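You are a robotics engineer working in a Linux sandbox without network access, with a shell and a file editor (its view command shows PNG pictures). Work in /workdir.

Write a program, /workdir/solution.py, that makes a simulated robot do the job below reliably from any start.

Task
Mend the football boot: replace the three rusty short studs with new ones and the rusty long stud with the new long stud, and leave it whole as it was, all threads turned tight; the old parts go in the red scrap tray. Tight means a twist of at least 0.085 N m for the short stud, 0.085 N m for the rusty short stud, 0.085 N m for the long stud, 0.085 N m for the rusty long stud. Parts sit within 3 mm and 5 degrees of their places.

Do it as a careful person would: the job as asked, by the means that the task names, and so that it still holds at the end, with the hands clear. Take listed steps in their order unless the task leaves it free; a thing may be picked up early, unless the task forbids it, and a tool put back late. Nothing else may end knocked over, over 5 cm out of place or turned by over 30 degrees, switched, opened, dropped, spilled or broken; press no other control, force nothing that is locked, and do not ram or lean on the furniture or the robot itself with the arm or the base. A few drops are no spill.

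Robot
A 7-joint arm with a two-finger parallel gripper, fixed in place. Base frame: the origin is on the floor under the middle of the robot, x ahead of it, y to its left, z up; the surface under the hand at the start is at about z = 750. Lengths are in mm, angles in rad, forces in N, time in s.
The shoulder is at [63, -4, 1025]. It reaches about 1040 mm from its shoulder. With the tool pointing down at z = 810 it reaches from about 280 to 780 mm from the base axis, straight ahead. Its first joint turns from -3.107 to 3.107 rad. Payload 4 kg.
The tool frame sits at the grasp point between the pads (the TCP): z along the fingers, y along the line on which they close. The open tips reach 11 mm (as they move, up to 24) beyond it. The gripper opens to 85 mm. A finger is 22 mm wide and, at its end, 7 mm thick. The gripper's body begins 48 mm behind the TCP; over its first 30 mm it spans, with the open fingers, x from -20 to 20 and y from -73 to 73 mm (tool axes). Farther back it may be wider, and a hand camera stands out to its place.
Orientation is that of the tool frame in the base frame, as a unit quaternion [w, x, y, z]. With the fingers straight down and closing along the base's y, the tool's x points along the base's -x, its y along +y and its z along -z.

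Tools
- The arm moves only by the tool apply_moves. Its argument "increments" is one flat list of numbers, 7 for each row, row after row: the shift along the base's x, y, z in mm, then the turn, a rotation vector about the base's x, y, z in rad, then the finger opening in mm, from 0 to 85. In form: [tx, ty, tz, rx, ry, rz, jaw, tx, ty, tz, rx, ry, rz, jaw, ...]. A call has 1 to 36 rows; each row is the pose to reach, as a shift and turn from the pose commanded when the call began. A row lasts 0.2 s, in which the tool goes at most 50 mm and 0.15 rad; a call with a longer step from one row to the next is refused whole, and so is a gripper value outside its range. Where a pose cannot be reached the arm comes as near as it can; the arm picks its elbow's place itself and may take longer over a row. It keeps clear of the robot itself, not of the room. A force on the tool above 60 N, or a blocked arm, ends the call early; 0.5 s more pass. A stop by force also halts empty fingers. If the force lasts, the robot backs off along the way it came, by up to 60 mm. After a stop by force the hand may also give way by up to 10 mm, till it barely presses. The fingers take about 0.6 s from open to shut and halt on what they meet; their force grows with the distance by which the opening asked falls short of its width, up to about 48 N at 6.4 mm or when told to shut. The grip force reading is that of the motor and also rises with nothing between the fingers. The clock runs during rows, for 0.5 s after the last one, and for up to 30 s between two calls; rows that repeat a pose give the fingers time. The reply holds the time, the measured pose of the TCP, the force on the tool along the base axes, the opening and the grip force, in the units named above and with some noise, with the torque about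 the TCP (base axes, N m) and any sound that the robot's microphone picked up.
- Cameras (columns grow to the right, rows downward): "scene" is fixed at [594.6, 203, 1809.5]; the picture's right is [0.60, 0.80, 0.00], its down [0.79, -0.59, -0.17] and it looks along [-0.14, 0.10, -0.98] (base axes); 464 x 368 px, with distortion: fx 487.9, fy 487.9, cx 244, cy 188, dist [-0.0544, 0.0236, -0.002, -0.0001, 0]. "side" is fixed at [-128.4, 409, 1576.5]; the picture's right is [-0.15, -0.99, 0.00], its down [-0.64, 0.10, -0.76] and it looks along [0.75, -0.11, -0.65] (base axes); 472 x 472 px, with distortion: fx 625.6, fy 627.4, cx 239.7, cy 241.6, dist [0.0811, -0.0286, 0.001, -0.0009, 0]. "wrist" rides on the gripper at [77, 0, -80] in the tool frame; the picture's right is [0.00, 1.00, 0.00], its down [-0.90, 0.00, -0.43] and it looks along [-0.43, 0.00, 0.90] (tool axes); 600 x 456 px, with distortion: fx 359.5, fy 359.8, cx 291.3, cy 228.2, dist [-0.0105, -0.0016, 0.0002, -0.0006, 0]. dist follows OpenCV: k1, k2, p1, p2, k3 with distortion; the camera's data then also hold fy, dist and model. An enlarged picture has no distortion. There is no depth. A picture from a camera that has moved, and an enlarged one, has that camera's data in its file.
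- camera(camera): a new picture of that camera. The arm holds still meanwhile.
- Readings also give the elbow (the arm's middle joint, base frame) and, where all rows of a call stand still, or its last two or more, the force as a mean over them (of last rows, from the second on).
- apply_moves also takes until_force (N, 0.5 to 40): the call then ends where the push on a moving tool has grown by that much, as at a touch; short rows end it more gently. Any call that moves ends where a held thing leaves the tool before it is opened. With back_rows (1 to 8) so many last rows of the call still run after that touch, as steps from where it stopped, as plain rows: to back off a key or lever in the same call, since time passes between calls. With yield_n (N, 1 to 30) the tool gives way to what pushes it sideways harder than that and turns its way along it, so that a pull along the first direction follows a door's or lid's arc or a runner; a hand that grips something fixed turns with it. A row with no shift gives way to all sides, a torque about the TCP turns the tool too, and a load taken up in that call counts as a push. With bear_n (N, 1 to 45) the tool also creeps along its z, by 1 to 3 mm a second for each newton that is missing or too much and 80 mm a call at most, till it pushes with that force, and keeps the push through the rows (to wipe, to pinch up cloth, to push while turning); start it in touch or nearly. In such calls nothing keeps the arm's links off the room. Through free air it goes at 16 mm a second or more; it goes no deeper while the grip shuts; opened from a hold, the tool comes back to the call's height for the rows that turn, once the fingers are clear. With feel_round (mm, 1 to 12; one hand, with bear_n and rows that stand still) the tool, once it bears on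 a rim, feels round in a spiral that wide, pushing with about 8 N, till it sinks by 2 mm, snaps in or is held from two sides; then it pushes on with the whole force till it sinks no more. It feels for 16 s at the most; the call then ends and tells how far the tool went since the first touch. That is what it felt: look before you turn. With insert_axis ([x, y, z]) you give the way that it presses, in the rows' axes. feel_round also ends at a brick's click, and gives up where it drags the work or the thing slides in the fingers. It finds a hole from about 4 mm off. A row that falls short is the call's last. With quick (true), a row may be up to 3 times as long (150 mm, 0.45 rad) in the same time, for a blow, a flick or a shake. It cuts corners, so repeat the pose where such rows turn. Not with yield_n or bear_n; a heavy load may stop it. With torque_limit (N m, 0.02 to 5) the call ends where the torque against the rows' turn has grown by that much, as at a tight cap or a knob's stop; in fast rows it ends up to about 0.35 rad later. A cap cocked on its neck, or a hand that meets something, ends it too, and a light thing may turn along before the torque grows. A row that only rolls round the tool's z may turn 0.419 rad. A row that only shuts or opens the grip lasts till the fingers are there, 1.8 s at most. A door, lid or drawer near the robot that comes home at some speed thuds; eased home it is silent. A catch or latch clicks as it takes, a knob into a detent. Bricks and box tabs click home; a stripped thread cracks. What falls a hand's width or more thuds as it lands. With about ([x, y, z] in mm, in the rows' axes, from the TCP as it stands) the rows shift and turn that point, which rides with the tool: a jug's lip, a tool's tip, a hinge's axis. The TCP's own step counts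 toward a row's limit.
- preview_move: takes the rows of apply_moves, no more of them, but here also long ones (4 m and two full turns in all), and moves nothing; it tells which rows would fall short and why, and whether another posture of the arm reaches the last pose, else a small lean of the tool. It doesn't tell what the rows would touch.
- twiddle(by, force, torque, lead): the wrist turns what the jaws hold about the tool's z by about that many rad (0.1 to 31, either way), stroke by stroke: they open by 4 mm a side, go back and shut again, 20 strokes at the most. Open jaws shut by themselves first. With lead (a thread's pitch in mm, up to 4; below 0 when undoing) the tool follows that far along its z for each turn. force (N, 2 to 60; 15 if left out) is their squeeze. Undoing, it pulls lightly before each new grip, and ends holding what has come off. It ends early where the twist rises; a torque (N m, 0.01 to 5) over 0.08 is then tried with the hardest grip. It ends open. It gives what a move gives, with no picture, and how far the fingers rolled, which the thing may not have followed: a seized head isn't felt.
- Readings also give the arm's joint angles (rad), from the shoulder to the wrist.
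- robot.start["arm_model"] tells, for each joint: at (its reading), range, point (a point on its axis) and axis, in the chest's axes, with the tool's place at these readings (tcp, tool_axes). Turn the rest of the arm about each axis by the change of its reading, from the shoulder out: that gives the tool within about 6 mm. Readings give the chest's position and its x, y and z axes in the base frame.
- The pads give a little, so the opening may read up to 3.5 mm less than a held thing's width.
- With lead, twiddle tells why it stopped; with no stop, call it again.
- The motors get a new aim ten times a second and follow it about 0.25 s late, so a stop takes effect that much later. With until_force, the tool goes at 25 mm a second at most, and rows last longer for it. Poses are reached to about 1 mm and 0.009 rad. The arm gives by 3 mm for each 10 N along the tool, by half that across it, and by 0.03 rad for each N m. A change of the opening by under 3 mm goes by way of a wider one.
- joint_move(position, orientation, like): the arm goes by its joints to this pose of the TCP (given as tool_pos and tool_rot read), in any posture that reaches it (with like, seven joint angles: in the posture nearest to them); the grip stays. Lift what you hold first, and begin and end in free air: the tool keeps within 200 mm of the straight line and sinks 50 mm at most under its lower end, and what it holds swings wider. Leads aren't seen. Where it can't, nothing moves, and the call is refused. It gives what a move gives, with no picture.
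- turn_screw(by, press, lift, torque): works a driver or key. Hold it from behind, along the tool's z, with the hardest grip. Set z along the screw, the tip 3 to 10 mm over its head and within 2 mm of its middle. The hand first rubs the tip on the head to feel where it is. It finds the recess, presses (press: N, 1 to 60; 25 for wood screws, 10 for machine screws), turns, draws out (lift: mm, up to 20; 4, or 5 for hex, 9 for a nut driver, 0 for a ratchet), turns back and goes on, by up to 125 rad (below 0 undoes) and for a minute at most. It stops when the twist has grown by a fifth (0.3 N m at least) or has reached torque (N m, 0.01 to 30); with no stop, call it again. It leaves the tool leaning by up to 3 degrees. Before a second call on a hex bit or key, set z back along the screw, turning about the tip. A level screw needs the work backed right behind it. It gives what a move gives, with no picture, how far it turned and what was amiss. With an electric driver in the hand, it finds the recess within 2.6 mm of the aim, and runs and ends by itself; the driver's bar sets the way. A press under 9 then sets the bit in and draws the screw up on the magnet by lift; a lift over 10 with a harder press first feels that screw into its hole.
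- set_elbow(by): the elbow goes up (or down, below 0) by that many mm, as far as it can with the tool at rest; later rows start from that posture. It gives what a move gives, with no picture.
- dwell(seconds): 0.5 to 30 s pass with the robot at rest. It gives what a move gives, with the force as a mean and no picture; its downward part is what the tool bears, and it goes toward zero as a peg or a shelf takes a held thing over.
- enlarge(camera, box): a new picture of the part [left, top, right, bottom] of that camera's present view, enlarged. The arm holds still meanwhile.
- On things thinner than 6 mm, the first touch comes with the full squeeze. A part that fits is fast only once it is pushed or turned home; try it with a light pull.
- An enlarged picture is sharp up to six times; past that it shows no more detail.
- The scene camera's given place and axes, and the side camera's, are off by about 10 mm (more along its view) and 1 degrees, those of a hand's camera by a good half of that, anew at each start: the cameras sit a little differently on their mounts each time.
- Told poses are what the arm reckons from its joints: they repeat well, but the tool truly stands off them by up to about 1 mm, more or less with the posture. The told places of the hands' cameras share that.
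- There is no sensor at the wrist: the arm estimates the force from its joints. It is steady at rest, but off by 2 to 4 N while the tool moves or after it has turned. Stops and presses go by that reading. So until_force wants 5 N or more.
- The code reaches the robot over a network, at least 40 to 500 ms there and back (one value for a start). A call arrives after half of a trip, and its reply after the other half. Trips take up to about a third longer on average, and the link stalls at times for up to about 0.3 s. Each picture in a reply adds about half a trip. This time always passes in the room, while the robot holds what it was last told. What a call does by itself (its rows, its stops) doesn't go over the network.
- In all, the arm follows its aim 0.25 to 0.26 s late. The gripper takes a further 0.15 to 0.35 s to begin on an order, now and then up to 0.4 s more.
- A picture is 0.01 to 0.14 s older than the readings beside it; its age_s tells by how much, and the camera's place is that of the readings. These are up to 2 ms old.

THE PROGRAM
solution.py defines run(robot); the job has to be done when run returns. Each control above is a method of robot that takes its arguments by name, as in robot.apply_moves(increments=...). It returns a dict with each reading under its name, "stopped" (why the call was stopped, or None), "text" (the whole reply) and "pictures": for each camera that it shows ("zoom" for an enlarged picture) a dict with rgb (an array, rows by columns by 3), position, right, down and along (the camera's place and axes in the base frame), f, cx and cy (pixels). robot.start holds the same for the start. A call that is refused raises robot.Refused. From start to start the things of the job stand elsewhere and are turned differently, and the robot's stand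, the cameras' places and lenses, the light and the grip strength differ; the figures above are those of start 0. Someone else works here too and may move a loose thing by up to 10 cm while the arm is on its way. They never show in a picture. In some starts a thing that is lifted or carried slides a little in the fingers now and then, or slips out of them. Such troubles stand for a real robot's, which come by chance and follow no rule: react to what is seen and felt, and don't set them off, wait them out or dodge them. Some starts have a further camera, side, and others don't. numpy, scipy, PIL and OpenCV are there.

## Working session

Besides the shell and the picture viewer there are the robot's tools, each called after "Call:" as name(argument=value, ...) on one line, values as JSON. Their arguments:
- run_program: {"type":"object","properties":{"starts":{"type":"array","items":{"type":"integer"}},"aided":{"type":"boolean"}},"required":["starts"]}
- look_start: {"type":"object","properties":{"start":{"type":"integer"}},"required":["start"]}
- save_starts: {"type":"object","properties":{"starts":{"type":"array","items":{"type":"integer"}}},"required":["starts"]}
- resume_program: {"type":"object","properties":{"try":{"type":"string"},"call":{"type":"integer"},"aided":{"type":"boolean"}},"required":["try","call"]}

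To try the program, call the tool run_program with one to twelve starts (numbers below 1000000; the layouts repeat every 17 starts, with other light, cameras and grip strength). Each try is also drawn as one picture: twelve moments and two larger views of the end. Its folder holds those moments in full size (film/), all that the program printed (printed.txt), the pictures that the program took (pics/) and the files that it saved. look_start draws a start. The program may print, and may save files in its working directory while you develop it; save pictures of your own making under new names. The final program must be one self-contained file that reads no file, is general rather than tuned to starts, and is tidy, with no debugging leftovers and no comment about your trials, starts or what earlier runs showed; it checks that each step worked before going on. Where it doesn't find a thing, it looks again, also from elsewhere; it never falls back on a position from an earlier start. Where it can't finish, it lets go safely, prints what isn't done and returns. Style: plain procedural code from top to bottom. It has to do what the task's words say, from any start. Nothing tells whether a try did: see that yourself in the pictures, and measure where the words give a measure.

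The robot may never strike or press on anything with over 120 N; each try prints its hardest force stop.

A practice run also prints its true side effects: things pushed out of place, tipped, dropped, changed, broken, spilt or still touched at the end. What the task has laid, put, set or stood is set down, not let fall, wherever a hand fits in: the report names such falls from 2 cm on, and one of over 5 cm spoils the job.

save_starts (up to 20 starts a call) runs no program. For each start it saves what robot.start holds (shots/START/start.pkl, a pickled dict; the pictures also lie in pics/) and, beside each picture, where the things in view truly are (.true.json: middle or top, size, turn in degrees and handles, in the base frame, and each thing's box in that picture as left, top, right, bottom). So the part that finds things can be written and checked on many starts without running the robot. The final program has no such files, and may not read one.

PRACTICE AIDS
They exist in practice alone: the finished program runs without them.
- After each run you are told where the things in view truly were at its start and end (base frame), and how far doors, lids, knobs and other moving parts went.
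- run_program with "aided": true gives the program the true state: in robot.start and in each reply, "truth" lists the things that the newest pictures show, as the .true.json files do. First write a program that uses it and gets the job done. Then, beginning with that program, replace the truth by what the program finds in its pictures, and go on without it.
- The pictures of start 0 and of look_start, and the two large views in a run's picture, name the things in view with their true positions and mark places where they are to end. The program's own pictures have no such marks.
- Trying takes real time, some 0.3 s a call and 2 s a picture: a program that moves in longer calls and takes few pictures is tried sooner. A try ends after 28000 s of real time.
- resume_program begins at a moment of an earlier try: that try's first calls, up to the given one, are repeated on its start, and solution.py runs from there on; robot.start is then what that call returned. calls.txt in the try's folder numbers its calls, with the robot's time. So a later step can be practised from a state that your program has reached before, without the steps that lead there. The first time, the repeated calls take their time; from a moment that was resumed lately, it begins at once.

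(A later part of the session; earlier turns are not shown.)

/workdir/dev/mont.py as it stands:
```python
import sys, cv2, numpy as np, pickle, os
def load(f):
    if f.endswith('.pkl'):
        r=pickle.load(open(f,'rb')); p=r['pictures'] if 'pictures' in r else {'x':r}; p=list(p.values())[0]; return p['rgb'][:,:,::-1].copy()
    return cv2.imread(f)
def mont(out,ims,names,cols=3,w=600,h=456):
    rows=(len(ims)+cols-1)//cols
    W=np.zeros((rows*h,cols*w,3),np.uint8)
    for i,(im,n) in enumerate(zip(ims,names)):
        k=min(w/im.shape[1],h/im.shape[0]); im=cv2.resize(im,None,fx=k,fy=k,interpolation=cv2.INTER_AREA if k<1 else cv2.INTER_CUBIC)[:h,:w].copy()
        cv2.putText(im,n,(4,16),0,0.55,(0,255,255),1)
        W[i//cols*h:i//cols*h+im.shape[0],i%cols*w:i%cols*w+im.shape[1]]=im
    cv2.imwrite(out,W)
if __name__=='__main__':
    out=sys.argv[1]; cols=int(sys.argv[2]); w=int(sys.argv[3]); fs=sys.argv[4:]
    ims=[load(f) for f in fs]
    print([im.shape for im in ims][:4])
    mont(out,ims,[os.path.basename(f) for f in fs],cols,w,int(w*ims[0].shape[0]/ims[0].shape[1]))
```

```bash
cd /workdir && cat dev/build.sh dev/log.py dev/trace.py dev/t.py dev/ed.py dev/short.sh; ls dev runs; cat dev/t33.py dev/t31.py dev/t25.py dev/t24.py
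```

```text
#!/bin/bash
cd /workdir; cat src/[a-z]_*.py dev/log.py dev/trace.py "$@" > solution.py; python3 -m pyflakes solution.py 2>/dev/null | grep -v "redefinition\|imported but"; python3 -c "import ast;ast.parse(open('/workdir/solution.py').read())"

# DEV ONLY
import pickle, re, time
class Logged:
    def __init__(s,robot): s.r=robot; s.start=robot.start; s.Refused=robot.Refused; s.f=open('log.txt','w'); s.n=0
    def __getattr__(s,name):
        def call(**kw):
            s.n+=1
            try: r=getattr(s.r,name)(**kw)
            except s.Refused as e:
                s.f.write('#%d %s REFUSED %s\n'%(s.n,name,e)); s.f.flush(); raise
            k={a:(len(b)//7 if a=='increments' else b) for a,b in kw.items() if a not in('orientation','like','position','camera')}
            if 'increments' in kw: k['last']=np.round(kw['increments'][-7:],2).tolist()
            txt=' ; '.join(l for l in r['text'].split('\n') if not l.startswith(('chest','elbow','pictures','joints allow','truth','tool_rot')))
            s.f.write('#%d %s %s | %s\n'%(s.n,name,k,txt)); s.f.flush()
            s.last=r
            if name=='twiddle' and not isinstance(r.get('fingers rolled'),float):
                s.f.write('    >> NO ROLLED KEY %s\n'%list(r)); m=re.search(r'fingers rolled: (\S+)',r['text']); r['fingers rolled']=float(m.group(1)) if m else 9
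            if 'truth' in r: s.truth=r['truth']
            return r
        return call
def note(job,*a):
    job.robot.f.write('    >> '+' '.join(str(np.round(x,2).tolist()) if isinstance(x,(np.ndarray,float,np.floating)) else str(x) for x in a)+'\n'); job.robot.f.flush()
def keep(name,obj):
    def strip(o):
        if isinstance(o,dict): return {k:strip(v) for k,v in o.items() if k not in ('edges','soft') and not isinstance(k,float)}
        if isinstance(o,list): return [strip(v) for v in o]
        return o
    pickle.dump(strip(obj),open(name+'.pkl','wb'))


# DEV tracing
_n=[0]
def _truths(job,place,rad=14):
    return [t for t in getattr(job.robot,'truth',[]) if 'stud' in t['name'] and 'rack' not in t['name'] and 'centre' in t and np.linalg.norm(np.array(t['centre'])-place)<rad]
def _cmp(job,stud,pose):
    c=carry(pose,[0,0,(LENGTH[stud.kind]-SHANK)/2])
    ts=_truths(job,c)
    return ' '.join('TRUTH %s err %s yaw %s(%.0f) tilt %s(%.0f)'%(t['name'],np.round(c-t['centre'],1).tolist(),t['yaw'],bearing(pose[:3,0])/DEG,t['tilt'],tilt_of(pose)/DEG) for t in ts)
_identify=identify
def identify(job,shots,place):
    t0=time.process_time(); s=_identify(job,shots,place); _n[0]+=1
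    keep('id%03d'%_n[0],dict(shots=shots,place=place,white=job.white,truth=_truths(job,place,25)))
    if s: note(job,'identify id%03d'%_n[0],place,s.kind,s.rusty,s.score,float(s.redness),s.pose[:3,3],'tilt',tilt_of(s.pose)/DEG,_cmp(job,s,s.pose),'cpu',time.process_time()-t0)
    else: note(job,'identify id%03d'%_n[0],place,None,[t['name'] for t in _truths(job,place,25)],'cpu',time.process_time()-t0)
    return s
_snap=snap; _last={}
def snap(shots,outline,pose,*a):
    r=_snap(shots,outline,pose,*a); _last.setdefault('all',[]).append((shots,pose,r)); _last['all']=_last['all'][-30:]; return r
_see_hold=see_hold
def see_hold(job):
    before=job.held.hold.copy(); _last['all']=[]; _see_hold(job); _n[0]+=1; h=job.held.hold
    keep('hold%03d'%_n[0],dict(shots=_last['all'][-1][0],before=before,after=h,kind=job.held.kind,tool=job.aim))
    note(job,'hold%03d'%_n[0],before[:3,3],'->',h[:3,3],'pitch',np.arctan2(before[0,2],-before[2,2])/DEG,'->',np.arctan2(h[0,2],-h[2,2])/DEG,'best',max(r[2][1] for r in _last['all']),_cmp(job,job.held,job.aim@h))
_take_hold=take_hold
def take_hold(job,stud,options):
    before=stud.pose.copy(); _last['all']=[]
    try: _take_hold(job,stud,options)
    finally:
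        if _last['all']:
            _n[0]+=1; shots,guess,(pose,score)=_last['all'][-1]
            keep('close%03d'%_n[0],dict(shots=shots,before=before,after=pose,kind=stud.kind))
            note(job,'close%03d'%_n[0],'moved',pose[:3,3]-before[:3,3],'score',score,'width',job.reply['width'],_cmp(job,stud,pose))
_plan=plan
def plan(job,points,options):
    t0=time.process_time(); r=_plan(job,points,options); p=r[0][-1]; h,l=heading_and_lean(p)
    note(job,'plan',p[:3,3],'roll',roll_of(p)/DEG,'pitch',l@level(h-90*DEG)/DEG,'far',r[0][0][:3,3],'gap',float(clearance(points,r[0])),'cpu',time.process_time()-t0)
    return r
_survey=survey
def survey(job,*a):
    _survey(job,*a); _n[0]+=1
    keep('map%03d'%_n[0],dict(cloud=job.cloud,boot=job.boot,sole=job.sole,tray=job.tray,mount=job.mount,white=job.white,spots=[s.place for s in job.spots]))
    note(job,'survey sole',job.sole,'tray',job.tray,'on sole',len(job.on_sole),'spots',np.array([s.place for s in job.spots[:8]]).round())
_bring=bring
def bring(job,*a):
    r=_bring(job,*a); note(job,'bring short',r[0]); return r
_init=Trouble.__init__
def _tinit(s,*a):
    Exception.__init__(s,*a); f=_last.get('f')
    if f: f.write('    >> TROUBLE %s\n'%(a,)); f.flush()
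Trouble.__init__=_tinit
_new_job=new_job
def new_job(robot):
    robot=Logged(robot); _last['f']=robot.f
    return _new_job(robot)
import sys, pickle, glob, numpy as np, cv2
sys.path.insert(0,'/workdir/dev')
exec(''.join(open(f).read() for f in sorted(glob.glob('/workdir/src/[a-y]_*.py'))))
from mont import mont
def raw(f):
    r=pickle.load(open(f,'rb')); p=list(r['pictures'].values())[0]
    A=np.array([p['right'],p['down'],p['along']]).T; A=Rotation.from_matrix(A).as_matrix()
    return dict(rgb=p['rgb'],pose=frame(p['position'],A),f=p['f'],centre=np.array([p['cx'],p['cy']]),truth=r.get('truth'))
NOM=GIVEN_MOUNT
def overlay(shot,outline,pose,k=1):
    im=cv2.resize(shot['rgb'][:,:,::-1].copy(),None,fx=k,fy=k)
    for u in drawn(shot,outline,pose)[1]: cv2.circle(im,tuple(np.round(((u+.5)*k-.5)*8).astype(int)),5,(0,255,0),-1,cv2.LINE_AA,3)
    return im
def edgeim(shot):
    e=edges(shot); h=np.dstack([(np.arctan2(e[...,1],e[...,0])%(2*np.pi))*90/np.pi,np.full(e.shape[:2],150),255*np.linalg.norm(e,axis=2)]).astype(np.uint8)
    return cv2.cvtColor(h,cv2.COLOR_HSV2BGR)
def calib(st,names=(('fing50',50.),('fing20',20.))):
    shots=[]
    for n,w in names:
        s=raw('/workdir/runs/007_start%d/%s.pkl'%(st,n)); s['pose']=NOM.copy(); s['opening']=w; shots.append(s)
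    best=max((( *slide(shots[-1],pad_outline,frame(LENS+UP*dz),35,4.),dz) for dz in range(-27,28,3)),key=lambda t:t[0])
    t=on_level(shots[-1],project(shots[-1],UP*best[2])+best[1],best[2])
    pose=frame(LENS+t)
    fr=np.diag([8,8,8,.012,.012,.012])
    pose,sc=snap(shots,pad_outline,pose,fr,(16,12,8,8,5,3,2,2,2))
    mount=np.linalg.inv(pose@frame(-LENS))@NOM
    return mount,sc,shots,pose,best
def shot_of(f,mount):
    s=raw(f); s['tool']=s['pose']@np.linalg.inv(NOM); s['pose']=s['tool']@mount; return s
LEVEL=np.diag([3,3,0,0,0,.2])[[0,1,5]]
def find_up(s,kind,z,xy):
    o=stud_outline(kind)
    c=[(*slide(s,o,frame([*xy,z],spin(UP*a))),a) for a in np.arange(0,60,6)*DEG]
    sc,px,a=max(c,key=lambda t:t[0])
    p,q=snap([s],o,frame(on_level(s,px,z),spin(UP*a)),LEVEL)
    return p,sc,q
def surv(st,run='011'): return pickle.load(open('/workdir/runs/%s_start%d/survey.pkl'%(run,st),'rb'))
def topview(cloud,boot,k=1.1):
    im=np.zeros((int(480*k),int(800*k),3),np.uint8)
    q=carry(np.linalg.inv(boot),cloud); o=np.argsort(cloud[:,2]); q=q[o]; z=cloud[o,2]
    col=cv2.applyColorMap(np.clip((z-740)/240*255,0,255).astype(np.uint8)[:,None],cv2.COLORMAP_TURBO)[:,0]
    u=((400-q[:,1])*k).astype(int); v=((220-q[:,0])*k).astype(int); ok=(u>0)&(v>0)&(u<im.shape[1]-1)&(v<im.shape[0]-1)
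    for du in (0,1):
        for dv in (0,1): im[v[ok]+dv,u[ok]+du]=col[ok]
    return im
def sub(f,a,b):
    f='/workdir/src/'+f; s=open(f).read(); assert s.count(a)==1,(f,a,s.count(a)); open(f,'w').write(s.replace(a,b))
def swap(f,start,end,new):
    f='/workdir/src/'+f; s=open(f).read(); i=s.index(start); j=s.index(end,i) if end else len(s); open(f,'w').write(s[:i]+new+s[j:])
#!/bin/bash
sed -e 's/; tool_rot[^;]*//' -e 's/tool_pos: //' -e 's/wrist_force/F/' -e 's/grasp_force/G/' -e 's/joint angles/q/' -e 's/torque:/T/' -e 's/mean force/mF/' -e 's/width:/w/' "$@"
dev:
base.py
base2.py
build.sh
e1.py
e2.py
e3.py
e4.py
e5.py
e6.py
e7.py
e8.py
ed.py
geo.py
lay.py
lint.py
log.py
mont.py
short.sh
t.py
t1.py
t10.py
t11.py
t12.py
t13.py
t14.py
t15.py
t16.py
t17.py
t18.py
t19.py
t2.py
t20.py
t21.py
t22.py
t23.py
t24.py
t25.py
t26.py
t27.py
t28.py
t29.py
t3.py
t30.py
t31.py
t32.py
t33.py
t4.py
t5.py
t6.py
t7.py
t8.py
t9.py
trace.py
vis.py
x1.py
x2.py
x3.py
x4.py
x5.py
x6.py

runs:
002_start11
003_start0
004_start2
005_start2
006_start2
007_start1
007_start11
007_start15
007_start2
007_start5
008_start11
008_start15
009_start15
010_start0
010_start11
010_start13
010_start4
010_start5
010_start6
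010_start8
011_start11
011_start3
011_start5
011_start8
012_start2
013_start2
013_start8
014_start2
014_start4
015_start4
016_start1
016_start11
016_start12
016_start14
016_start3
016_start6
016_start7
016_start9
017_start17
017_start19
017_start21
017_start22
017_start25
017_start26
017_start27
017_start28
017_start29
017_start30
017_start31
017_start32
018_start28
019_start28
020_start17
020_start19
020_start21
020_start22
020_start25
020_start26
020_start27
020_start29
020_start30
020_start31
020_start32
020_start33
exec(open('/workdir/dev/t.py').read())
import time,os,re
from multiprocessing import Pool
cv2.setNumThreads(1)
def one(f):
    d=pickle.load(open(f,'rb')); job=SimpleNamespace(white=d['white']); t=time.process_time()
    r=identify(job,d['shots'],d['place'])
    return f,d['place'],d['truth'],r,time.process_time()-t
if __name__=='__main__':
    fs=[]
    for run in sorted(glob.glob('/workdir/runs/016_*')+glob.glob('/workdir/runs/018_*')+glob.glob('/workdir/runs/020_*')):
        seen={}
        for f in sorted(glob.glob(run+'/id*.pkl')):
            d=pickle.load(open(f,'rb'))
            ts=[t for t in d['truth'] if apart(np.array(t['centre']),d['place'])<14]
            if not ts: continue
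            key=(ts[0]['name'],*np.round(np.array(ts[0]['centre'])/3)); seen[key]=seen.get(key,0)+1
            if seen[key]<=3: fs.append(f)
    print(len(fs),flush=True)
    pickle.dump(fs,open('/workdir/my/idfiles.pkl','wb'))
    with Pool(2) as p: res=p.map(one,fs,4)
    pickle.dump(res,open('/workdir/my/idres.pkl','wb'))
exec(open('/workdir/dev/t25.py').read().split("if __name__")[0])
import time
d=pickle.load(open('/workdir/runs/016_start12/map001.pkl','rb'))
def desc(p):
    hh,l=heading_and_lean(p); return '%s roll %.0f pitch %.0f'%(p[:3,3].round().tolist(),roll_of(p)/DEG,l@level(hh-90*DEG)/DEG)
job=fake(d); print(np.array(d['spots'][:6]).round())
for yaw in (86,101,116,131):
    pose=frame([618,-54,756],spin((yaw+30)*DEG*UP)); stud=SimpleNamespace(pose=pose,kind='short',place=carry(pose,7*UP))
    pts=around(job,stud); r,_=plan(job,pts,grips(pose,True)); print(desc(r[-1]),r[0][:3,3].round(),clearance(pts,r))
exec(open('/workdir/dev/t.py').read())
class R:
    Refused=Exception
    def preview_move(s,increments): return dict(text='ok')
def fake(d):
    return SimpleNamespace(robot=R(),boot=d['boot'],cloud=d['cloud'],sole=906.,jaw=28,aim=overhead(d['boot'][:3,3],bearing(d['boot'][:3,0])),reply={'joint angles':[0]*7},spots=[])
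if __name__=='__main__':
    d=pickle.load(open('/workdir/runs/016_start11/map001.pkl','rb')); h=pickle.load(open('/workdir/runs/016_start11/hold016.pkl','rb'))
    job=fake(d); job.held=SimpleNamespace(hold=h['after'],kind='short'); print(h['after'].round(2),upright_pitch(job.held)/DEG)
    def bring(job,points,options):
        print(len(options))
        for c,poses in sorted(options,key=lambda o:o[0])[:400:25]:
            print(round(c,2),[(p[:3,3].round().tolist(),round(roll_of(p)/DEG),round(heading_and_lean(p)[1]@level(heading_and_lean(p)[0]-90*DEG)/DEG),bool(in_reach(p)),round(clearance(points,[p]),1)) for p in poses],round(tilt_of(poses[0]@job.held.hold)/DEG))
        raise SystemExit
    set_aside(job)
exec(open('/workdir/dev/t.py').read())
ims=[]
for f in sys.argv[1:]:
    d=pickle.load(open('/workdir/runs/'+f+'.pkl','rb')); print(f,d['boot'][:3,3].round(),round(bearing(d['boot'][:3,0])/DEG),d['sole'],d['tray'].round())
    im=topview(d['cloud'],d['boot'],.8); cv2.circle(im,(320,176),4,(255,255,255),-1); ims.append(im)
cv2.imwrite('/workdir/my/m.png',np.hstack(ims))
```

```bash
cd /workdir && ls runs/020_start32 | head -30; ls runs/020_start32/map*; grep -n ">>" runs/020_start32/log.txt | head -90 | cut -c1-260
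```

```text
calls.txt
close009.pkl
close015.pkl
close019.pkl
close022.pkl
close032.pkl
close036.pkl
close039.pkl
close107.pkl
close174.pkl
close242.pkl
close308.pkl
close427.pkl
close497.pkl
close499.pkl
close516.pkl
film
film.png
hold010.pkl
hold011.pkl
hold016.pkl
hold017.pkl
hold023.pkl
hold024.pkl
hold033.pkl
hold034.pkl
hold040.pkl
hold041.pkl
hold500.pkl
hold501.pkl
runs/020_start32/map001.pkl
runs/020_start32/map054.pkl
runs/020_start32/map074.pkl
runs/020_start32/map108.pkl
runs/020_start32/map119.pkl
runs/020_start32/map139.pkl
runs/020_start32/map175.pkl
runs/020_start32/map187.pkl
runs/020_start32/map207.pkl
runs/020_start32/map243.pkl
runs/020_start32/map255.pkl
runs/020_start32/map275.pkl
runs/020_start32/map309.pkl
runs/020_start32/map321.pkl
runs/020_start32/map340.pkl
runs/020_start32/map362.pkl
runs/020_start32/map374.pkl
runs/020_start32/map394.pkl
runs/020_start32/map428.pkl
runs/020_start32/map440.pkl
runs/020_start32/map460.pkl
runs/020_start32/map504.pkl
runs/020_start32/map519.pkl
runs/020_start32/map520.pkl
runs/020_start32/map521.pkl
runs/020_start32/map522.pkl
runs/020_start32/map523.pkl
runs/020_start32/map524.pkl
runs/020_start32/map525.pkl
runs/020_start32/map526.pkl
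runs/020_start32/map527.pkl
runs/020_start32/map528.pkl
runs/020_start32/map529.pkl
56:    >> survey sole 906.0 tray [572.66, -259.78, 778.0] on sole 6 spots [[447.0, -26.0, 765.0], [625.0, 173.0, 781.0], [566.0, 173.0, 778.0], [591.0, 138.0, 778.0], [630.0, -291.0, 768.0], [534.0, -290.0, 769.0], [531.0, 128.0, 768.0], [527.0, 160.0, 769.0]]
61:    >> identify id002 [549.86, -84.83, 921.67] short False 0.67 -0.01 [549.1, -85.23, 913.09] tilt 0.0 TRUTH short stud err [0.1, 0.8, 0.1] yaw 0.0(29) tilt 0(0) cpu 0.67
66:    >> identify id003 [597.89, 45.09, 925.76] long False 0.65 0.0 [599.34, 44.92, 912.85] tilt 0.0 TRUTH long stud err [0.3, 0.9, -0.7] yaw 0.0(30) tilt 0(0) cpu 0.67
71:    >> identify id004 [601.59, -136.48, 921.12] short True 0.59 0.28 [600.79, -137.03, 912.94] tilt 0.0 TRUTH rusty short stud err [-0.2, 1.0, -0.1] yaw 0.0(30) tilt 0(0) cpu 0.62
76:    >> identify id005 [555.5, -136.36, 920.81] short True 0.66 0.28 [555.03, -137.09, 912.92] tilt 0.0 TRUTH rusty short stud err [0.0, 0.9, -0.1] yaw 0.0(30) tilt 0(0) cpu 0.59
81:    >> identify id006 [606.41, -85.34, 921.99] short True 0.64 0.28 [606.88, -84.86, 912.64] tilt 0.0 TRUTH rusty short stud err [-0.1, 1.1, -0.4] yaw 0.0(30) tilt 0(0) cpu 0.67
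86:    >> identify id007 [556.89, 44.98, 924.65] long True 0.63 0.28 [556.42, 44.78, 912.88] tilt 0.0 TRUTH rusty long stud err [0.4, 0.8, -0.6] yaw 0.0(30) tilt 0(0) cpu 0.63
91:    >> identify id008 [600.79, -137.03, 919.94] short True 0.64 0.28 [600.98, -136.97, 912.43] tilt 0.0 TRUTH rusty short stud err [-0.0, 1.0, -0.6] yaw 0.0(30) tilt 0(0) cpu 0.69
93:    >> plan [600.98, -136.97, 939.86] roll -75.85 pitch 0.0 far [600.98, -136.97, 976.0] gap 10.96 cpu 16.73
102:    >> close009 moved [-0.14, 0.22, 0.0] score 0.68 width 15.8 TRUTH rusty short stud err [-0.2, 1.2, -0.6] yaw 0.0(30) tilt 0(0)
124:    >> hold010 [-0.03, 0.0, 27.37] -> [-0.03, 0.0, 27.37] pitch -0.24 -> -0.24 best 0.44 TRUTH rusty short stud err [0.8, 0.4, 0.2] yaw -101.0(-71) tilt 0(1)
129:    >> plan [574.63, -263.82, 787.37] roll -59.99 pitch 0.0 far [574.63, -263.82, 976.0] gap 12.0 cpu 0.52
133:    >> hold011 [-0.03, 0.0, 27.37] -> [-0.03, 0.0, 27.37] pitch -0.24 -> -0.24 best 0.5 TRUTH rusty short stud err [-0.2, 1.3, -0.3] yaw 3.0(33) tilt 0(1)
138:    >> bring short -0.07
147:    >> identify id012 [600.79, -137.03, 919.94] None [] cpu 3.4
152:    >> identify id013 [600.79, -137.03, 919.94] None [] cpu 3.39
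157:    >> identify id014 [447.31, -25.9, 764.55] short False 0.68 -0.01 [445.78, -26.29, 756.28] tilt 0.0 TRUTH short stud err [-0.2, 0.7, 0.3] yaw -17.0(73) tilt 0(0) cpu 0.5
159:    >> plan [444.31, -24.73, 782.55] roll -43.15 pitch 6.0 far [444.31, -24.73, 976.0] gap 12.0 cpu 0.29
168:    >> close015 moved [0.12, 0.05, 0.0] score 0.7 width 15.8 TRUTH short stud err [-1.1, -0.2, 0.3] yaw -16.0(73) tilt 3(0)
171:    >> hold016 [-1.23, 0.0, 26.93] -> [-1.23, 0.0, 26.93] pitch 6.35 -> 6.35 best 0.48 TRUTH short stud err [-0.2, 0.8, 0.1] yaw -16.0(74) tilt 3(0)
173:    >> plan [599.63, -138.37, 944.61] roll 54.35 pitch 6.35 far [599.63, -138.37, 979.61] gap 12.0 cpu 0.06
177:    >> hold017 [-1.23, 0.0, 26.93] -> [-1.23, 0.0, 26.93] pitch 6.35 -> 6.35 best 0.44 TRUTH short stud err [-0.1, 0.6, 0.4] yaw 70.0(160) tilt 2(0)
181:    >> bring short 0.49
191:    >> identify id018 [600.79, -137.03, 919.94] short False 0.65 -0.01 [601.16, -137.34, 918.35] tilt 0.0 TRUTH short stud err [0.2, 0.7, 0.3] yaw 10.0(40) tilt 0(0) cpu 0.52
193:    >> plan [601.16, -137.34, 939.86] roll 53.86 pitch 0.0 far [601.16, -137.34, 976.0] gap 12.0 cpu 0.01
203:    >> close019 moved [0.34, 0.44, 0.0] score 0.75 width 15.8 TRUTH short stud err [0.5, 1.1, 0.3] yaw 10.0(40) tilt 0(0)
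232:    >> identify id020 [600.79, -137.03, 919.94] short False 0.66 -0.01 [601.08, -137.16, 913.59] tilt 0.0 TRUTH short stud err [0.1, 0.8, 0.6] yaw 70.0(40) tilt 0(0) cpu 0.48
237:    >> identify id021 [555.03, -137.09, 919.92] short True 0.64 0.28 [555.17, -137.1, 913.04] tilt 0.0 TRUTH rusty short stud err [0.2, 0.9, 0.0] yaw 0.0(31) tilt 0(0) cpu 0.48
239:    >> plan [555.17, -137.1, 939.86] roll -73.84 pitch 0.0 far [555.17, -137.1, 976.0] gap 12.0 cpu 0.02
250:    >> close022 moved [-0.25, 0.19, 0.0] score 0.69 width 15.8 TRUTH rusty short stud err [-0.1, 1.1, 0.0] yaw 0.0(30) tilt 0(0)
276:    >> hold023 [-0.03, 0.0, 27.46] -> [-0.03, 0.0, 27.46] pitch 0.08 -> 0.08 best 0.48 TRUTH rusty short stud err [0.2, 0.1, -0.4] yaw -91.0(-61) tilt 0(0)
281:    >> plan [613.21, -263.88, 787.46] roll 30.0 pitch 0.0 far [613.21, -263.88, 976.0] gap 5.27 cpu 1.82
285:    >> hold024 [-0.03, 0.0, 27.46] -> [-0.03, 0.0, 27.46] pitch 0.08 -> 0.08 best 0.5 TRUTH rusty short stud err [0.2, 0.3, 1.5] yaw 94.0(124) tilt 0(0)
289:    >> bring short 1.64
298:    >> identify id025 [555.03, -137.09, 919.92] None [] cpu 5.27
303:    >> identify id026 [555.03, -137.09, 919.92] None [] cpu 5.19
308:    >> identify id027 [534.49, -290.27, 769.2] None [] cpu 4.74
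313:    >> identify id028 [534.49, -290.27, 769.2] None [] cpu 4.97
318:    >> identify id029 [531.11, 128.2, 767.52] None [] cpu 4.82
323:    >> identify id030 [531.11, 128.2, 767.52] None [] cpu 4.03
328:    >> identify id031 [566.1, 173.42, 778.45] short False 0.68 -0.01 [566.55, 175.11, 770.07] tilt 0.0 TRUTH short stud err [-0.5, 1.1, 0.1] yaw -90.0(60) tilt 0(0) cpu 0.44
330:    >> plan [561.1, 175.13, 797.54] roll -19.47 pitch 30.0 far [505.44, 155.67, 976.0] gap 12.0 cpu 0.52
340:    >> close032 moved [0.56, -0.33, 0.0] score 0.64 width 15.8 TRUTH short stud err [0.1, -0.2, 0.1] yaw -90.0(60) tilt 0(0)
343:    >> hold033 [-8.68, 0.0, 26.44] -> [-8.68, 0.0, 26.44] pitch 30.02 -> 30.02 best 0.41 TRUTH short stud err [0.0, 0.4, -0.2] yaw -90.0(60) tilt 0(0)
345:    >> plan [550.65, -140.75, 944.94] roll 56.01 pitch 30.02 far [550.65, -140.75, 979.94] gap 12.0 cpu 0.04
349:    >> hold034 [-8.68, 0.0, 26.44] -> [-8.68, 0.0, 26.44] pitch 30.02 -> 30.02 best 0.4 TRUTH short stud err [0.4, 0.0, 0.5] yaw -50.0(100) tilt 0(0)
353:    >> bring short 0.56
363:    >> identify id035 [555.03, -137.09, 919.92] short False 0.67 -0.01 [555.13, -137.15, 917.91] tilt 0.0 TRUTH short stud err [0.1, 0.8, -0.1] yaw -110.0(40) tilt 0(0) cpu 0.41
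365:    >> plan [555.13, -137.15, 939.86] roll 55.62 pitch 0.0 far [555.13, -137.15, 976.0] gap 12.0 cpu 0.01
376:    >> close036 moved [0.21, 0.09, 0.0] score 0.76 width 15.8 TRUTH short stud err [0.3, 0.9, -0.1] yaw -110.0(40) tilt 0(0)
405:    >> identify id037 [555.03, -137.09, 919.92] short False 0.65 -0.01 [555.13, -137.28, 913.21] tilt 0.0 TRUTH short stud err [0.1, 0.7, 0.2] yaw -50.0(41) tilt 0(0) cpu 0.76
410:    >> identify id038 [606.88, -84.86, 919.64] short True 0.64 0.28 [607.01, -85.18, 913.44] tilt 0.0 TRUTH rusty short stud err [0.0, 0.8, 0.4] yaw 0.0(30) tilt 0(0) cpu 0.77
412:    >> plan [607.01, -85.18, 939.86] roll -81.25 pitch 0.0 far [607.01, -85.18, 976.0] gap 12.0 cpu 0.03
423:    >> close039 moved [-0.04, -0.01, 0.0] score 0.67 width 15.8 TRUTH rusty short stud err [-0.0, 0.8, 0.4] yaw 0.0(30) tilt 0(0)
447:    >> hold040 [-0.29, 0.0, 26.46] -> [-0.29, 0.0, 26.46] pitch 0.16 -> 0.16 best 0.45 TRUTH rusty short stud err [0.7, 0.9, 0.2] yaw -92.0(-61) tilt 0(0)
452:    >> plan [547.22, -265.81, 786.46] roll 29.99 pitch 0.0 far [547.22, -265.81, 976.0] gap 3.45 cpu 1.58
456:    >> hold041 [-0.29, 0.0, 26.46] -> [-0.29, 0.0, 26.46] pitch 0.16 -> 0.16 best 0.48 TRUTH rusty short stud err [-0.2, -0.0, 0.7] yaw 91.0(121) tilt 0(0)
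461:    >> bring short 0.94
470:    >> identify id042 [606.88, -84.86, 919.64] None [] cpu 3.8
475:    >> identify id043 [606.88, -84.86, 919.64] None [] cpu 3.78
480:    >> identify id044 [533.62, -228.62, 768.67] None [] cpu 3.87
485:    >> identify id045 [533.62, -228.62, 768.67] None [] cpu 2.66
490:    >> identify id046 [526.81, 160.49, 769.17] None [] cpu 3.71
495:    >> identify id047 [526.81, 160.49, 769.17] None [] cpu 3.42
500:    >> identify id048 [529.96, 182.76, 767.48] None [] cpu 5.2
505:    >> identify id049 [529.96, 182.76, 767.48] None [] cpu 5.64
510:    >> identify id050 [590.76, 137.66, 777.85] long False 0.66 -0.02 [596.68, 136.89, 769.41] tilt 0.0 TRUTH short stud err [-0.3, 0.9, 2.9] yaw -90.0(60) tilt 0(0) cpu 0.88
515:    >> identify id051 [629.96, -291.36, 767.59] None [] cpu 5.16
520:    >> identify id052 [629.96, -291.36, 767.59] None [] cpu 4.56
525:    >> identify id053 [624.94, 172.99, 781.18] long False 0.63 0.14 [626.81, 174.99, 769.73] tilt 0.0 TRUTH long stud err [-0.2, 1.0, 0.2] yaw -90.0(59) tilt 0(0) cpu 0.59
570:    >> survey sole 906.0 tray [580.66, -259.78, 778.0] on sole 5 spots [[548.0, -264.0, 769.0], [612.0, -264.0, 769.0], [575.0, -264.0, 769.0], [747.0, -272.0, 767.0], [591.0, 385.0, 773.0], [625.0, 173.0, 781.0], [590.0, 138.0, 777.0], [534.0, -289.0, 769
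575:    >> identify id055 [533.77, -288.96, 768.59] None [] cpu 2.86
580:    >> identify id056 [533.77, -288.96, 768.59] None [] cpu 2.82
585:    >> identify id057 [535.8, -219.04, 770.67] None [] cpu 2.94
590:    >> identify id058 [535.8, -219.04, 770.67] None [] cpu 2.65
595:    >> identify id059 [526.45, 160.15, 769.09] None [] cpu 2.47
600:    >> identify id060 [526.45, 160.15, 769.09] None [] cpu 4.36
605:    >> identify id061 [547.67, -264.13, 768.86] short True 0.64 0.29 [546.83, -266.23, 759.75] tilt 0.0 TRUTH rusty short stud err [-0.2, 0.8, -0.2] yaw 91.0(59) tilt 0(0) cpu 0.67
610:    >> identify id062 [574.59, -264.11, 769.38] short True 0.68 0.29 [574.26, -264.39, 759.5] tilt 0.0 TRUTH rusty short stud err [0.3, 0.6, -0.5] yaw 3.0(32) tilt 0(0) cpu 0.58
615:    >> identify id063 [579.38, 443.61, 780.76] None [] cpu 4.51
620:    >> identify id064 [579.38, 443.61, 780.76] None [] cpu 5.09
625:    >> identify id065 [590.49, 137.62, 777.32] long False 0.64 -0.02 [597.0, 136.76, 770.03] tilt 0.0 TRUTH short stud err [-0.0, 0.8, 3.5] yaw -90.0(60) tilt 0(0) cpu 0.76
630:    >> identify id066 [590.68, 385.28, 772.81] None [] cpu 5.16
637:    >> identify id067 [590.68, 385.28, 772.81] None [] cpu 4.73
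643:    >> identify id068 [611.85, -263.66, 769.04] short True 0.66 0.29 [612.53, -263.88, 759.8] tilt 0.0 TRUTH rusty short stud err [-0.5, 0.1, -0.2] yaw 94.0(64) tilt 0(0) cpu 0.67
648:    >> identify id069 [629.68, -291.01, 765.46] None [] cpu 4.19
653:    >> identify id070 [629.68, -291.01, 765.46] None [] cpu 4.13
658:    >> identify id071 [625.3, 173.36, 781.49] long False 0.65 0.13 [626.8, 174.99, 769.42] tilt 0.0 TRUTH long stud err [-0.2, 1.0, -0.1] yaw -90.0(60) tilt 0(0) cpu 0.62
663:    >> identify id072 [746.95, -272.4, 767.2] None [] cpu 4.56
668:    >> identify id073 [746.95, -272.4, 767.2] None [] cpu 3.07
```

```bash
cd /workdir && cat start0/pics/000_scene.true.json 2>/dev/null | head -50; ls shots | head -40; ls shots/0 shots/0/pics
```

```text
0
1
10
11
12
13
14
15
16
2
3
4
5
6
7
8
9
shots/0:
pics
start.pkl

shots/0/pics:
000_scene.json
000_scene.png
000_scene.true.json
000_side.json
000_side.png
000_side.true.json
000_wrist.json
000_wrist.png
000_wrist.true.json
```

```bash
cd /workdir && grep -n "stopped\|STOP\|TROUBLE" runs/020_start32/log.txt | bash dev/short.sh | cut -c1-330 | head -20; python3 - <<'E'
import json
for t in json.load(open('/workdir/shots/15/pics/000_scene.true.json')): print(t)
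E
```

```text
121:#111 twiddle {'by': -6.283185307179586, 'force': 30, 'lead': -0.8} | t: 382.4 ; [601.5, -137.7, 950.6] ; F: [-1.1, 0.3, -1.0] ; T [0.04, -0.27, -0.02] ; w 15.8 ; G: 52.1 ; q: [-0.586, 0.763, -0.686, 1.199, 0.464, 1.332, 2.89] ; fingers rolled: -4.538 ; strokes: 2 ; stopped: it has come off its thread and is still held
137:#124 apply_moves {'increments': 20, 'until_force': 8, 'last': [0.0, 0.0, -22.0, 0.0, 0.0, 0.0, 0.0]} | t: 414.6 ; [574.0, -263.9, 787.3] ; F: [-0.5, 0.1, 1.2] ; T [-0.03, 0.0, 0.07] ; w 15.8 ; G: 51.8 ; q: [-0.326, 0.901, 0.283, 1.344, -0.274, 0.932, -0.853] ; stopped in row 14: the force on the tool changed by as much as wa
180:#158 apply_moves {'increments': 20, 'until_force': 8, 'last': [0.0, 0.0, -22.0, 0.0, 0.0, 0.0, 0.0]} | t: 491.6 ; [599.8, -139.0, 945.1] ; F: [0.9, -0.3, -0.1] ; T [-0.11, 0.04, -0.04] ; w 15.8 ; G: 52.1 ; q: [-0.374, 0.634, -0.115, 1.306, -0.033, 1.152, 0.993] ; stopped in row 15: the force on the tool changed by as much as
221:#195 twiddle {'by': 6.283185307179586, 'force': 30, 'lead': 0.8, 'torque': 0.22} | t: 733.0 ; [600.8, -137.6, 940.2] ; F: [0.0, -0.9, -0.8] ; mF: [0.06, -0.82, -0.82] ; T [0.3, 0.04, -0.06] ; w 24.8 ; G: 0.1 ; q: [-0.218, 0.67, 0.075, 1.241, -0.061, 1.234, -0.084] ; fingers rolled: 5.219 ; strokes: 4 ; stopped: the twist at 
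225:#199 twiddle {'by': 6.283185307179586, 'force': 30, 'lead': 0.8, 'torque': 0.22} | t: 749.7 ; [600.7, -137.3, 939.9] ; F: [-0.5, -0.7, 0.0] ; mF: [-0.68, -0.54, -0.13] ; T [0.19, -0.06, -0.01] ; w 24.8 ; G: 0.1 ; q: [-0.209, 0.672, 0.08, 1.237, -0.054, 1.237, -0.093] ; fingers rolled: 0.017 ; strokes: 2 ; stopped: the twist 
273:#243 twiddle {'by': -6.283185307179586, 'force': 30, 'lead': -0.8} | t: 1052.0 ; [555.5, -137.9, 949.9] ; F: [-1.8, 0.2, -0.2] ; T [-0.07, -0.4, 0.07] ; w 15.8 ; G: 52.1 ; q: [-0.728, 0.709, -0.831, 1.382, 0.52, 1.276, 2.997] ; fingers rolled: -4.712 ; strokes: 3 ; stopped: it has come off its thread and is still held
288:#255 apply_moves {'increments': 20, 'until_force': 8, 'last': [0.0, 0.0, -22.0, 0.0, 0.0, 0.0, 0.0]} | t: 1083.4 ; [613.1, -263.7, 789.1] ; F: [-0.9, -0.6, 1.9] ; T [0.13, -0.13, 0.02] ; w 15.8 ; G: 51.2 ; q: [-0.515, 0.97, -0.15, 1.164, 0.152, 1.014, 0.428] ; stopped in row 12: the force on the tool changed by as much as wa
352:#306 apply_moves {'increments': 20, 'until_force': 8, 'last': [0.0, 0.0, -22.0, 0.0, 0.0, 0.0, 0.0]} | t: 1264.6 ; [551.0, -141.1, 945.5] ; F: [-0.3, -0.7, 1.7] ; T [-0.03, -0.07, -0.09] ; w 15.8 ; G: 52.2 ; q: [-1.187, 0.686, -0.99, 1.717, 0.15, 0.738, 0.995] ; stopped in row 12: the force on the tool changed by as much as 
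394:#344 twiddle {'by': 6.283185307179586, 'force': 30, 'lead': 0.8, 'torque': 0.22} | t: 1502.9 ; [555.2, -137.5, 939.6] ; F: [-0.8, 0.4, -0.7] ; mF: [-0.76, 0.32, -0.33] ; T [-0.11, -0.02, 0.0] ; w 24.8 ; G: 0.1 ; q: [-0.197, 0.571, 0.122, 1.428, -0.068, 1.148, -0.072] ; fingers rolled: 4.904 ; strokes: 4 ; stopped: the twist 
398:#348 twiddle {'by': 6.283185307179586, 'force': 30, 'lead': 0.8, 'torque': 0.22} | t: 1518.5 ; [555.2, -137.5, 940.0] ; F: [1.2, 0.0, 0.1] ; mF: [1.13, 0.1, 0.27] ; T [-0.02, 0.25, 0.07] ; w 24.8 ; G: 0.1 ; q: [-0.206, 0.569, 0.115, 1.429, -0.07, 1.147, -0.051] ; fingers rolled: 0.017 ; strokes: 2 ; stopped: the twist at the
444:#390 twiddle {'by': -6.283185307179586, 'force': 30, 'lead': -0.8} | t: 1819.1 ; [607.0, -85.8, 950.7] ; F: [-1.3, -0.6, 1.3] ; T [0.15, -0.35, 0.06] ; w 15.8 ; G: 51.6 ; q: [-0.515, 0.761, -0.721, 1.222, 0.485, 1.326, 2.939] ; fingers rolled: -4.712 ; strokes: 3 ; stopped: it has come off its thread and is still held
460:#403 apply_moves {'increments': 20, 'until_force': 8, 'last': [0.0, 0.0, -22.0, 0.0, 0.0, 0.0, 0.0]} | t: 1850.7 ; [547.0, -266.5, 787.4] ; F: [-1.0, 0.6, 0.6] ; T [-0.06, -0.09, 0.04] ; w 15.8 ; G: 51.7 ; q: [-0.51, 0.853, -0.007, 1.429, 0.0, 0.86, 0.524] ; stopped in row 13: the force on the tool changed by as much as was 
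901:#777 apply_moves {'increments': 2, 'until_force': 15, 'last': [-4.62, -0.03, -28.15, -0.01, 0.02, 0.01, 28.0]} | t: 2888.8 ; [610.5, 138.7, 829.4] ; F: [1.5, 1.9, 3.4] ; T [-0.21, -0.25, -0.03] ; w 28.1 ; G: 0.1 ; q: [0.379, 0.894, 0.284, 1.204, -0.241, 1.182, 0.124] ; stopped in row 1: the force on the tool changed by as mu
902:    >> TROUBLE ("the arm stopped on its way: stopped in row 1: the force on the tool changed by as much as was asked; the commanded pose now lies on the row's line, as far along as the tool got",)
1381:#1188 apply_moves {'increments': 3, 'until_force': 15, 'last': [-4.48, -1.65, -30.95, -0.01, 0.03, -0.0, 28.0]} | t: 3728.9 ; [609.4, 140.7, 834.4] ; F: [-0.5, -0.4, 4.8] ; T [0.27, -0.5, -0.15] ; w 28.4 ; G: 0.3 ; q: [0.435, 0.876, 0.375, 1.243, -0.309, 1.159, 0.284] ; stopped in row 2: the force on the tool changed by as 
1382:    >> TROUBLE ("the arm stopped on its way: stopped in row 2: the force on the tool changed by as much as was asked; the commanded pose now lies on the row's line, as far along as the tool got",)
1867:#1604 apply_moves {'increments': 2, 'until_force': 15, 'last': [-5.79, -1.25, -28.5, -0.01, 0.02, 0.01, 28.0]} | t: 4585.8 ; [609.6, 138.5, 827.9] ; F: [0.2, 0.6, 4.7] ; T [0.07, -0.34, -0.15] ; w 28.1 ; G: 0.1 ; q: [0.314, 0.88, 0.161, 1.222, -0.15, 1.147, 0.073] ; stopped in row 2: the force on the tool changed by as much
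1868:    >> TROUBLE ("the arm stopped on its way: stopped in row 2: the force on the tool changed by as much as was asked; the commanded pose now lies on the row's line, as far along as the tool got",)
2342:#2011 apply_moves {'increments': 2, 'until_force': 15, 'last': [-5.1, -1.72, -28.18, -0.0, 0.01, 0.01, 28.0]} | t: 5429.5 ; [609.2, 138.8, 828.7] ; F: [1.7, -0.2, 6.4] ; T [0.22, -0.33, -0.01] ; w 28.1 ; G: 0.0 ; q: [-0.072, 0.998, -0.698, 1.187, 0.578, 1.26, -0.407] ; stopped in row 2: the force on the tool changed by as m
2343:    >> TROUBLE ("the arm stopped on its way: stopped in row 2: the force on the tool changed by as much as was asked; the commanded pose now lies on the row's line, as far along as the tool got",)
time_s
things
```

```bash
cd /workdir && cat > dev/t34.py <<'E'
exec(open('/workdir/dev/t.py').read())
import matplotlib; matplotlib.use('Agg'); import matplotlib.pyplot as plt
d=pickle.load(open('/workdir/runs/020_start32/map074.pkl','rb')); c=d['cloud']
m=(c[:,0]>520)&(c[:,0]<760)&(c[:,1]>60)&(c[:,1]<330)&(c[:,2]>790)
f,a=plt.subplots(1,2,figsize=(15,7))
s=a[0].scatter(c[m,0],c[m,1],c=c[m,2],cmap='turbo',s=14); plt.colorbar(s); a[0].set_aspect(1)
m&=(c[:,0]>630)&(c[:,1]<235)
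a[1].scatter(c[m,0],c[m,2],c=c[m,1],s=14); a[1].set_aspect(1)
plt.savefig('/workdir/my/m.png',dpi=80)
E
python3 dev/t34.py
```

```text
Traceback (most recent call last):
  File "/workdir/dev/t34.py", line 2, in <module>
    import matplotlib; matplotlib.use('Agg'); import matplotlib.pyplot as plt
    ^^^^^^^^^^^^^^^^^
ModuleNotFoundError: No module named 'matplotlib'
```

```bash
cd /workdir && cat > dev/t34.py <<'E'
exec(open('/workdir/dev/t.py').read())
def scat(u,v,c,box,k=3,lo=None,hi=None):
    im=np.full((int((box[3]-box[2])*k),int((box[1]-box[0])*k),3),30,np.uint8)
    lo=c.min() if lo is None else lo; hi=c.max() if hi is None else hi
    col=cv2.applyColorMap(np.clip((c-lo)/(hi-lo)*255,0,255).astype(np.uint8)[:,None],cv2.COLORMAP_TURBO)[:,0]
    for g in range(int(box[0]//20+1)*20,int(box[1]),20):
        x=int((g-box[0])*k); im[:,x]=70; cv2.putText(im,str(g),(x,12),0,.35,(255,255,255))
    for g in range(int(box[2]//20+1)*20,int(box[3]),20):
        y=int((box[3]-g)*k); im[min(y,len(im)-1)]=70; cv2.putText(im,str(g),(0,y),0,.35,(255,255,255))
    for i in np.argsort(c): cv2.circle(im,(int((u[i]-box[0])*k),int((box[3]-v[i])*k)),3,col[i].tolist(),-1)
    return im
if __name__=='__main__':
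    d=pickle.load(open('/workdir/runs/020_start32/map074.pkl','rb')); c=d['cloud']
    m=(c[:,0]>540)&(c[:,0]<760)&(c[:,1]>80)&(c[:,1]<300)&(c[:,2]>790)
    a=scat(c[m,0],c[m,1],c[m,2],(540,760,80,300))
    m&=(c[:,0]>630)&(c[:,1]<235)
    b=scat(c[m,0],c[m,2],c[m,1],(600,760,750,970))
    cv2.imwrite('/workdir/my/m.png',np.hstack([a,b]))
E
python3 dev/t34.py; sed -n 893,903p runs/020_start32/log.txt | bash dev/short.sh | cut -c1-330;  python3 - <<'E'
import json
for t in json.load(open('/workdir/shots/15/pics/000_scene.true.json'))['things']: print(t)
E
```

```text
#771 apply_moves {'increments': 6, 'last': [34.38, -133.96, 15.33, 0.5, 0.15, -0.06, 28.0]} | t: 2865.2 ; [571.2, -10.2, 1026.0] ; F: [0.1, -1.0, 0.8] ; T [-0.01, 0.02, 0.21] ; w 28.1 ; G: 0.1 ; q: [-0.244, 0.525, 0.157, 1.367, -0.621, 1.414, 0.667]
#772 enlarge {'box': [245, 97, 345, 173]} | 5.95 times; it has an f, cx and cy of its own
    >> identify id106 [592.09, 138.48, 777.73] short False 0.54 -0.01 [596.86, 136.71, 770.66] tilt 0.0 TRUTH short stud err [-0.1, 0.7, 0.7] yaw -90.0(60) tilt 0(0) cpu 4.83
#773 preview_move {'increments': 9, 'last': [57.81, 153.65, -50.0, -0.57, 0.25, 0.12, 28.0]} | every row is in reach
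    >> plan [599.92, 137.35, 797.45] roll -2.43 pitch -10.0 far [629.01, 143.45, 976.0] gap 12.0 cpu 0.59
#774 apply_moves {'increments': 7, 'last': [57.81, 153.65, -50.0, -0.57, 0.25, 0.12, 28.0]} | t: 2879.2 ; [629.2, 144.3, 975.7] ; F: [0.7, -2.5, -1.0] ; T [0.35, 0.1, 0.07] ; w 28.1 ; G: 0.0 ; q: [0.335, 0.888, 0.29, 0.724, -0.215, 1.723, 0.065]
#775 apply_moves {'increments': 6, 'until_force': 15, 'last': [-25.03, -6.06, -143.63, -0.0, 0.0, -0.0, 28.0]} | t: 2886.1 ; [605.4, 137.6, 835.6] ; F: [-0.2, 0.1, 6.4] ; T [0.07, -0.49, -0.08] ; w 28.1 ; G: 0.0 ; q: [0.374, 0.913, 0.288, 1.145, -0.237, 1.274, 0.12]
#776 enlarge {'box': [226, 179, 367, 287]} | 4.20 times; it has an f, cx and cy of its own
#777 apply_moves {'increments': 2, 'until_force': 15, 'last': [-4.62, -0.03, -28.15, -0.01, 0.02, 0.01, 28.0]} | t: 2888.8 ; [610.5, 138.7, 829.4] ; F: [1.5, 1.9, 3.4] ; T [-0.21, -0.25, -0.03] ; w 28.1 ; G: 0.1 ; q: [0.379, 0.894, 0.284, 1.204, -0.241, 1.182, 0.124] ; stopped in row 1: the force on the tool changed by as much a
    >> TROUBLE ("the arm stopped on its way: stopped in row 1: the force on the tool changed by as much as was asked; the commanded pose now lies on the row's line, as far along as the tool got",)
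    >> close107 moved [0.86, 0.2, 0.0] score 0.7 width 28.1 TRUTH short stud err [0.7, 0.9, 0.7] yaw -90.0(60) tilt 0(0)
{'name': 'short stud', 'centre': [446.0, -27.0, 761.0], 'size': [16.0, 18.0, 22.0], 'yaw': -17.0, 'tilt': 0, 'foot_top_z': [750.0, 772.0], 'box': [246, 212, 254, 220]}
{'name': 'short stud', 'centre': [567.0, 174.0, 775.0], 'size': [16.0, 18.0, 22.0], 'yaw': -90.0, 'tilt': 0, 'foot_top_z': [764.0, 786.0], 'box': [153, 265, 160, 273]}
{'name': 'short stud', 'centre': [549.0, -86.0, 918.0], 'size': [16.0, 18.0, 22.0], 'yaw': 0.0, 'tilt': 0, 'foot_top_z': [907.0, 929.0], 'box': [215, 148, 224, 157]}
{'name': 'short stud', 'centre': [597.0, 136.0, 775.0], 'size': [16.0, 18.0, 22.0], 'yaw': -90.0, 'tilt': 0, 'foot_top_z': [764.0, 786.0], 'box': [150, 243, 158, 252]}
{'name': 'long stud', 'centre': [627.0, 174.0, 778.0], 'size': [16.0, 18.0, 29.0], 'yaw': -90.0, 'tilt': 0, 'foot_top_z': [764.0, 793.0], 'box': [129, 252, 137, 260]}
{'name': 'long stud', 'centre': [599.0, 44.0, 922.0], 'size': [16.0, 18.0, 29.0], 'yaw': 0.0, 'tilt': 0, 'foot_top_z': [907.0, 936.0], 'box': [159, 193, 169, 202]}
{'name': 'rusty short stud', 'centre': [555.0, -138.0, 918.0], 'size': [16.0, 18.0, 22.0], 'yaw': 0.0, 'tilt': 0, 'foot_top_z': [907.0, 929.0], 'box': [224, 125, 234, 134]}
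{'name': 'rusty short stud', 'centre': [601.0, -138.0, 918.0], 'size': [16.0, 18.0, 22.0], 'yaw': 0.0, 'tilt': 0, 'foot_top_z': [907.0, 929.0], 'box': [204, 115, 214, 123]}
{'name': 'rusty short stud', 'centre': [607.0, -86.0, 918.0], 'size': [16.0, 18.0, 22.0], 'yaw': 0.0, 'tilt': 0, 'foot_top_z': [907.0, 929.0], 'box': [189, 134, 198, 144]}
{'name': 'rusty long stud', 'centre': [556.0, 44.0, 922.0], 'size': [16.0, 18.0, 29.0], 'yaw': 0.0, 'tilt': 0, 'foot_top_z': [907.0, 936.0], 'box': [177, 204, 188, 213]}
{'name': 'scrap tray', 'top': [582.0, -255.0, 754.0], 'size': [84.0, 104.0], 'yaw': -90.0}/workdir/dev/t34.py:5: RuntimeWarning: invalid value encountered in divide
  col=cv2.applyColorMap(np.clip((c-lo)/(hi-lo)*255,0,255).astype(np.uint8)[:,None],cv2.COLORMAP_TURBO)[:,0]
/workdir/dev/t34.py:5: RuntimeWarning: invalid value encountered in cast
  col=cv2.applyColorMap(np.clip((c-lo)/(hi-lo)*255,0,255).astype(np.uint8)[:,None],cv2.COLORMAP_TURBO)[:,0]
```

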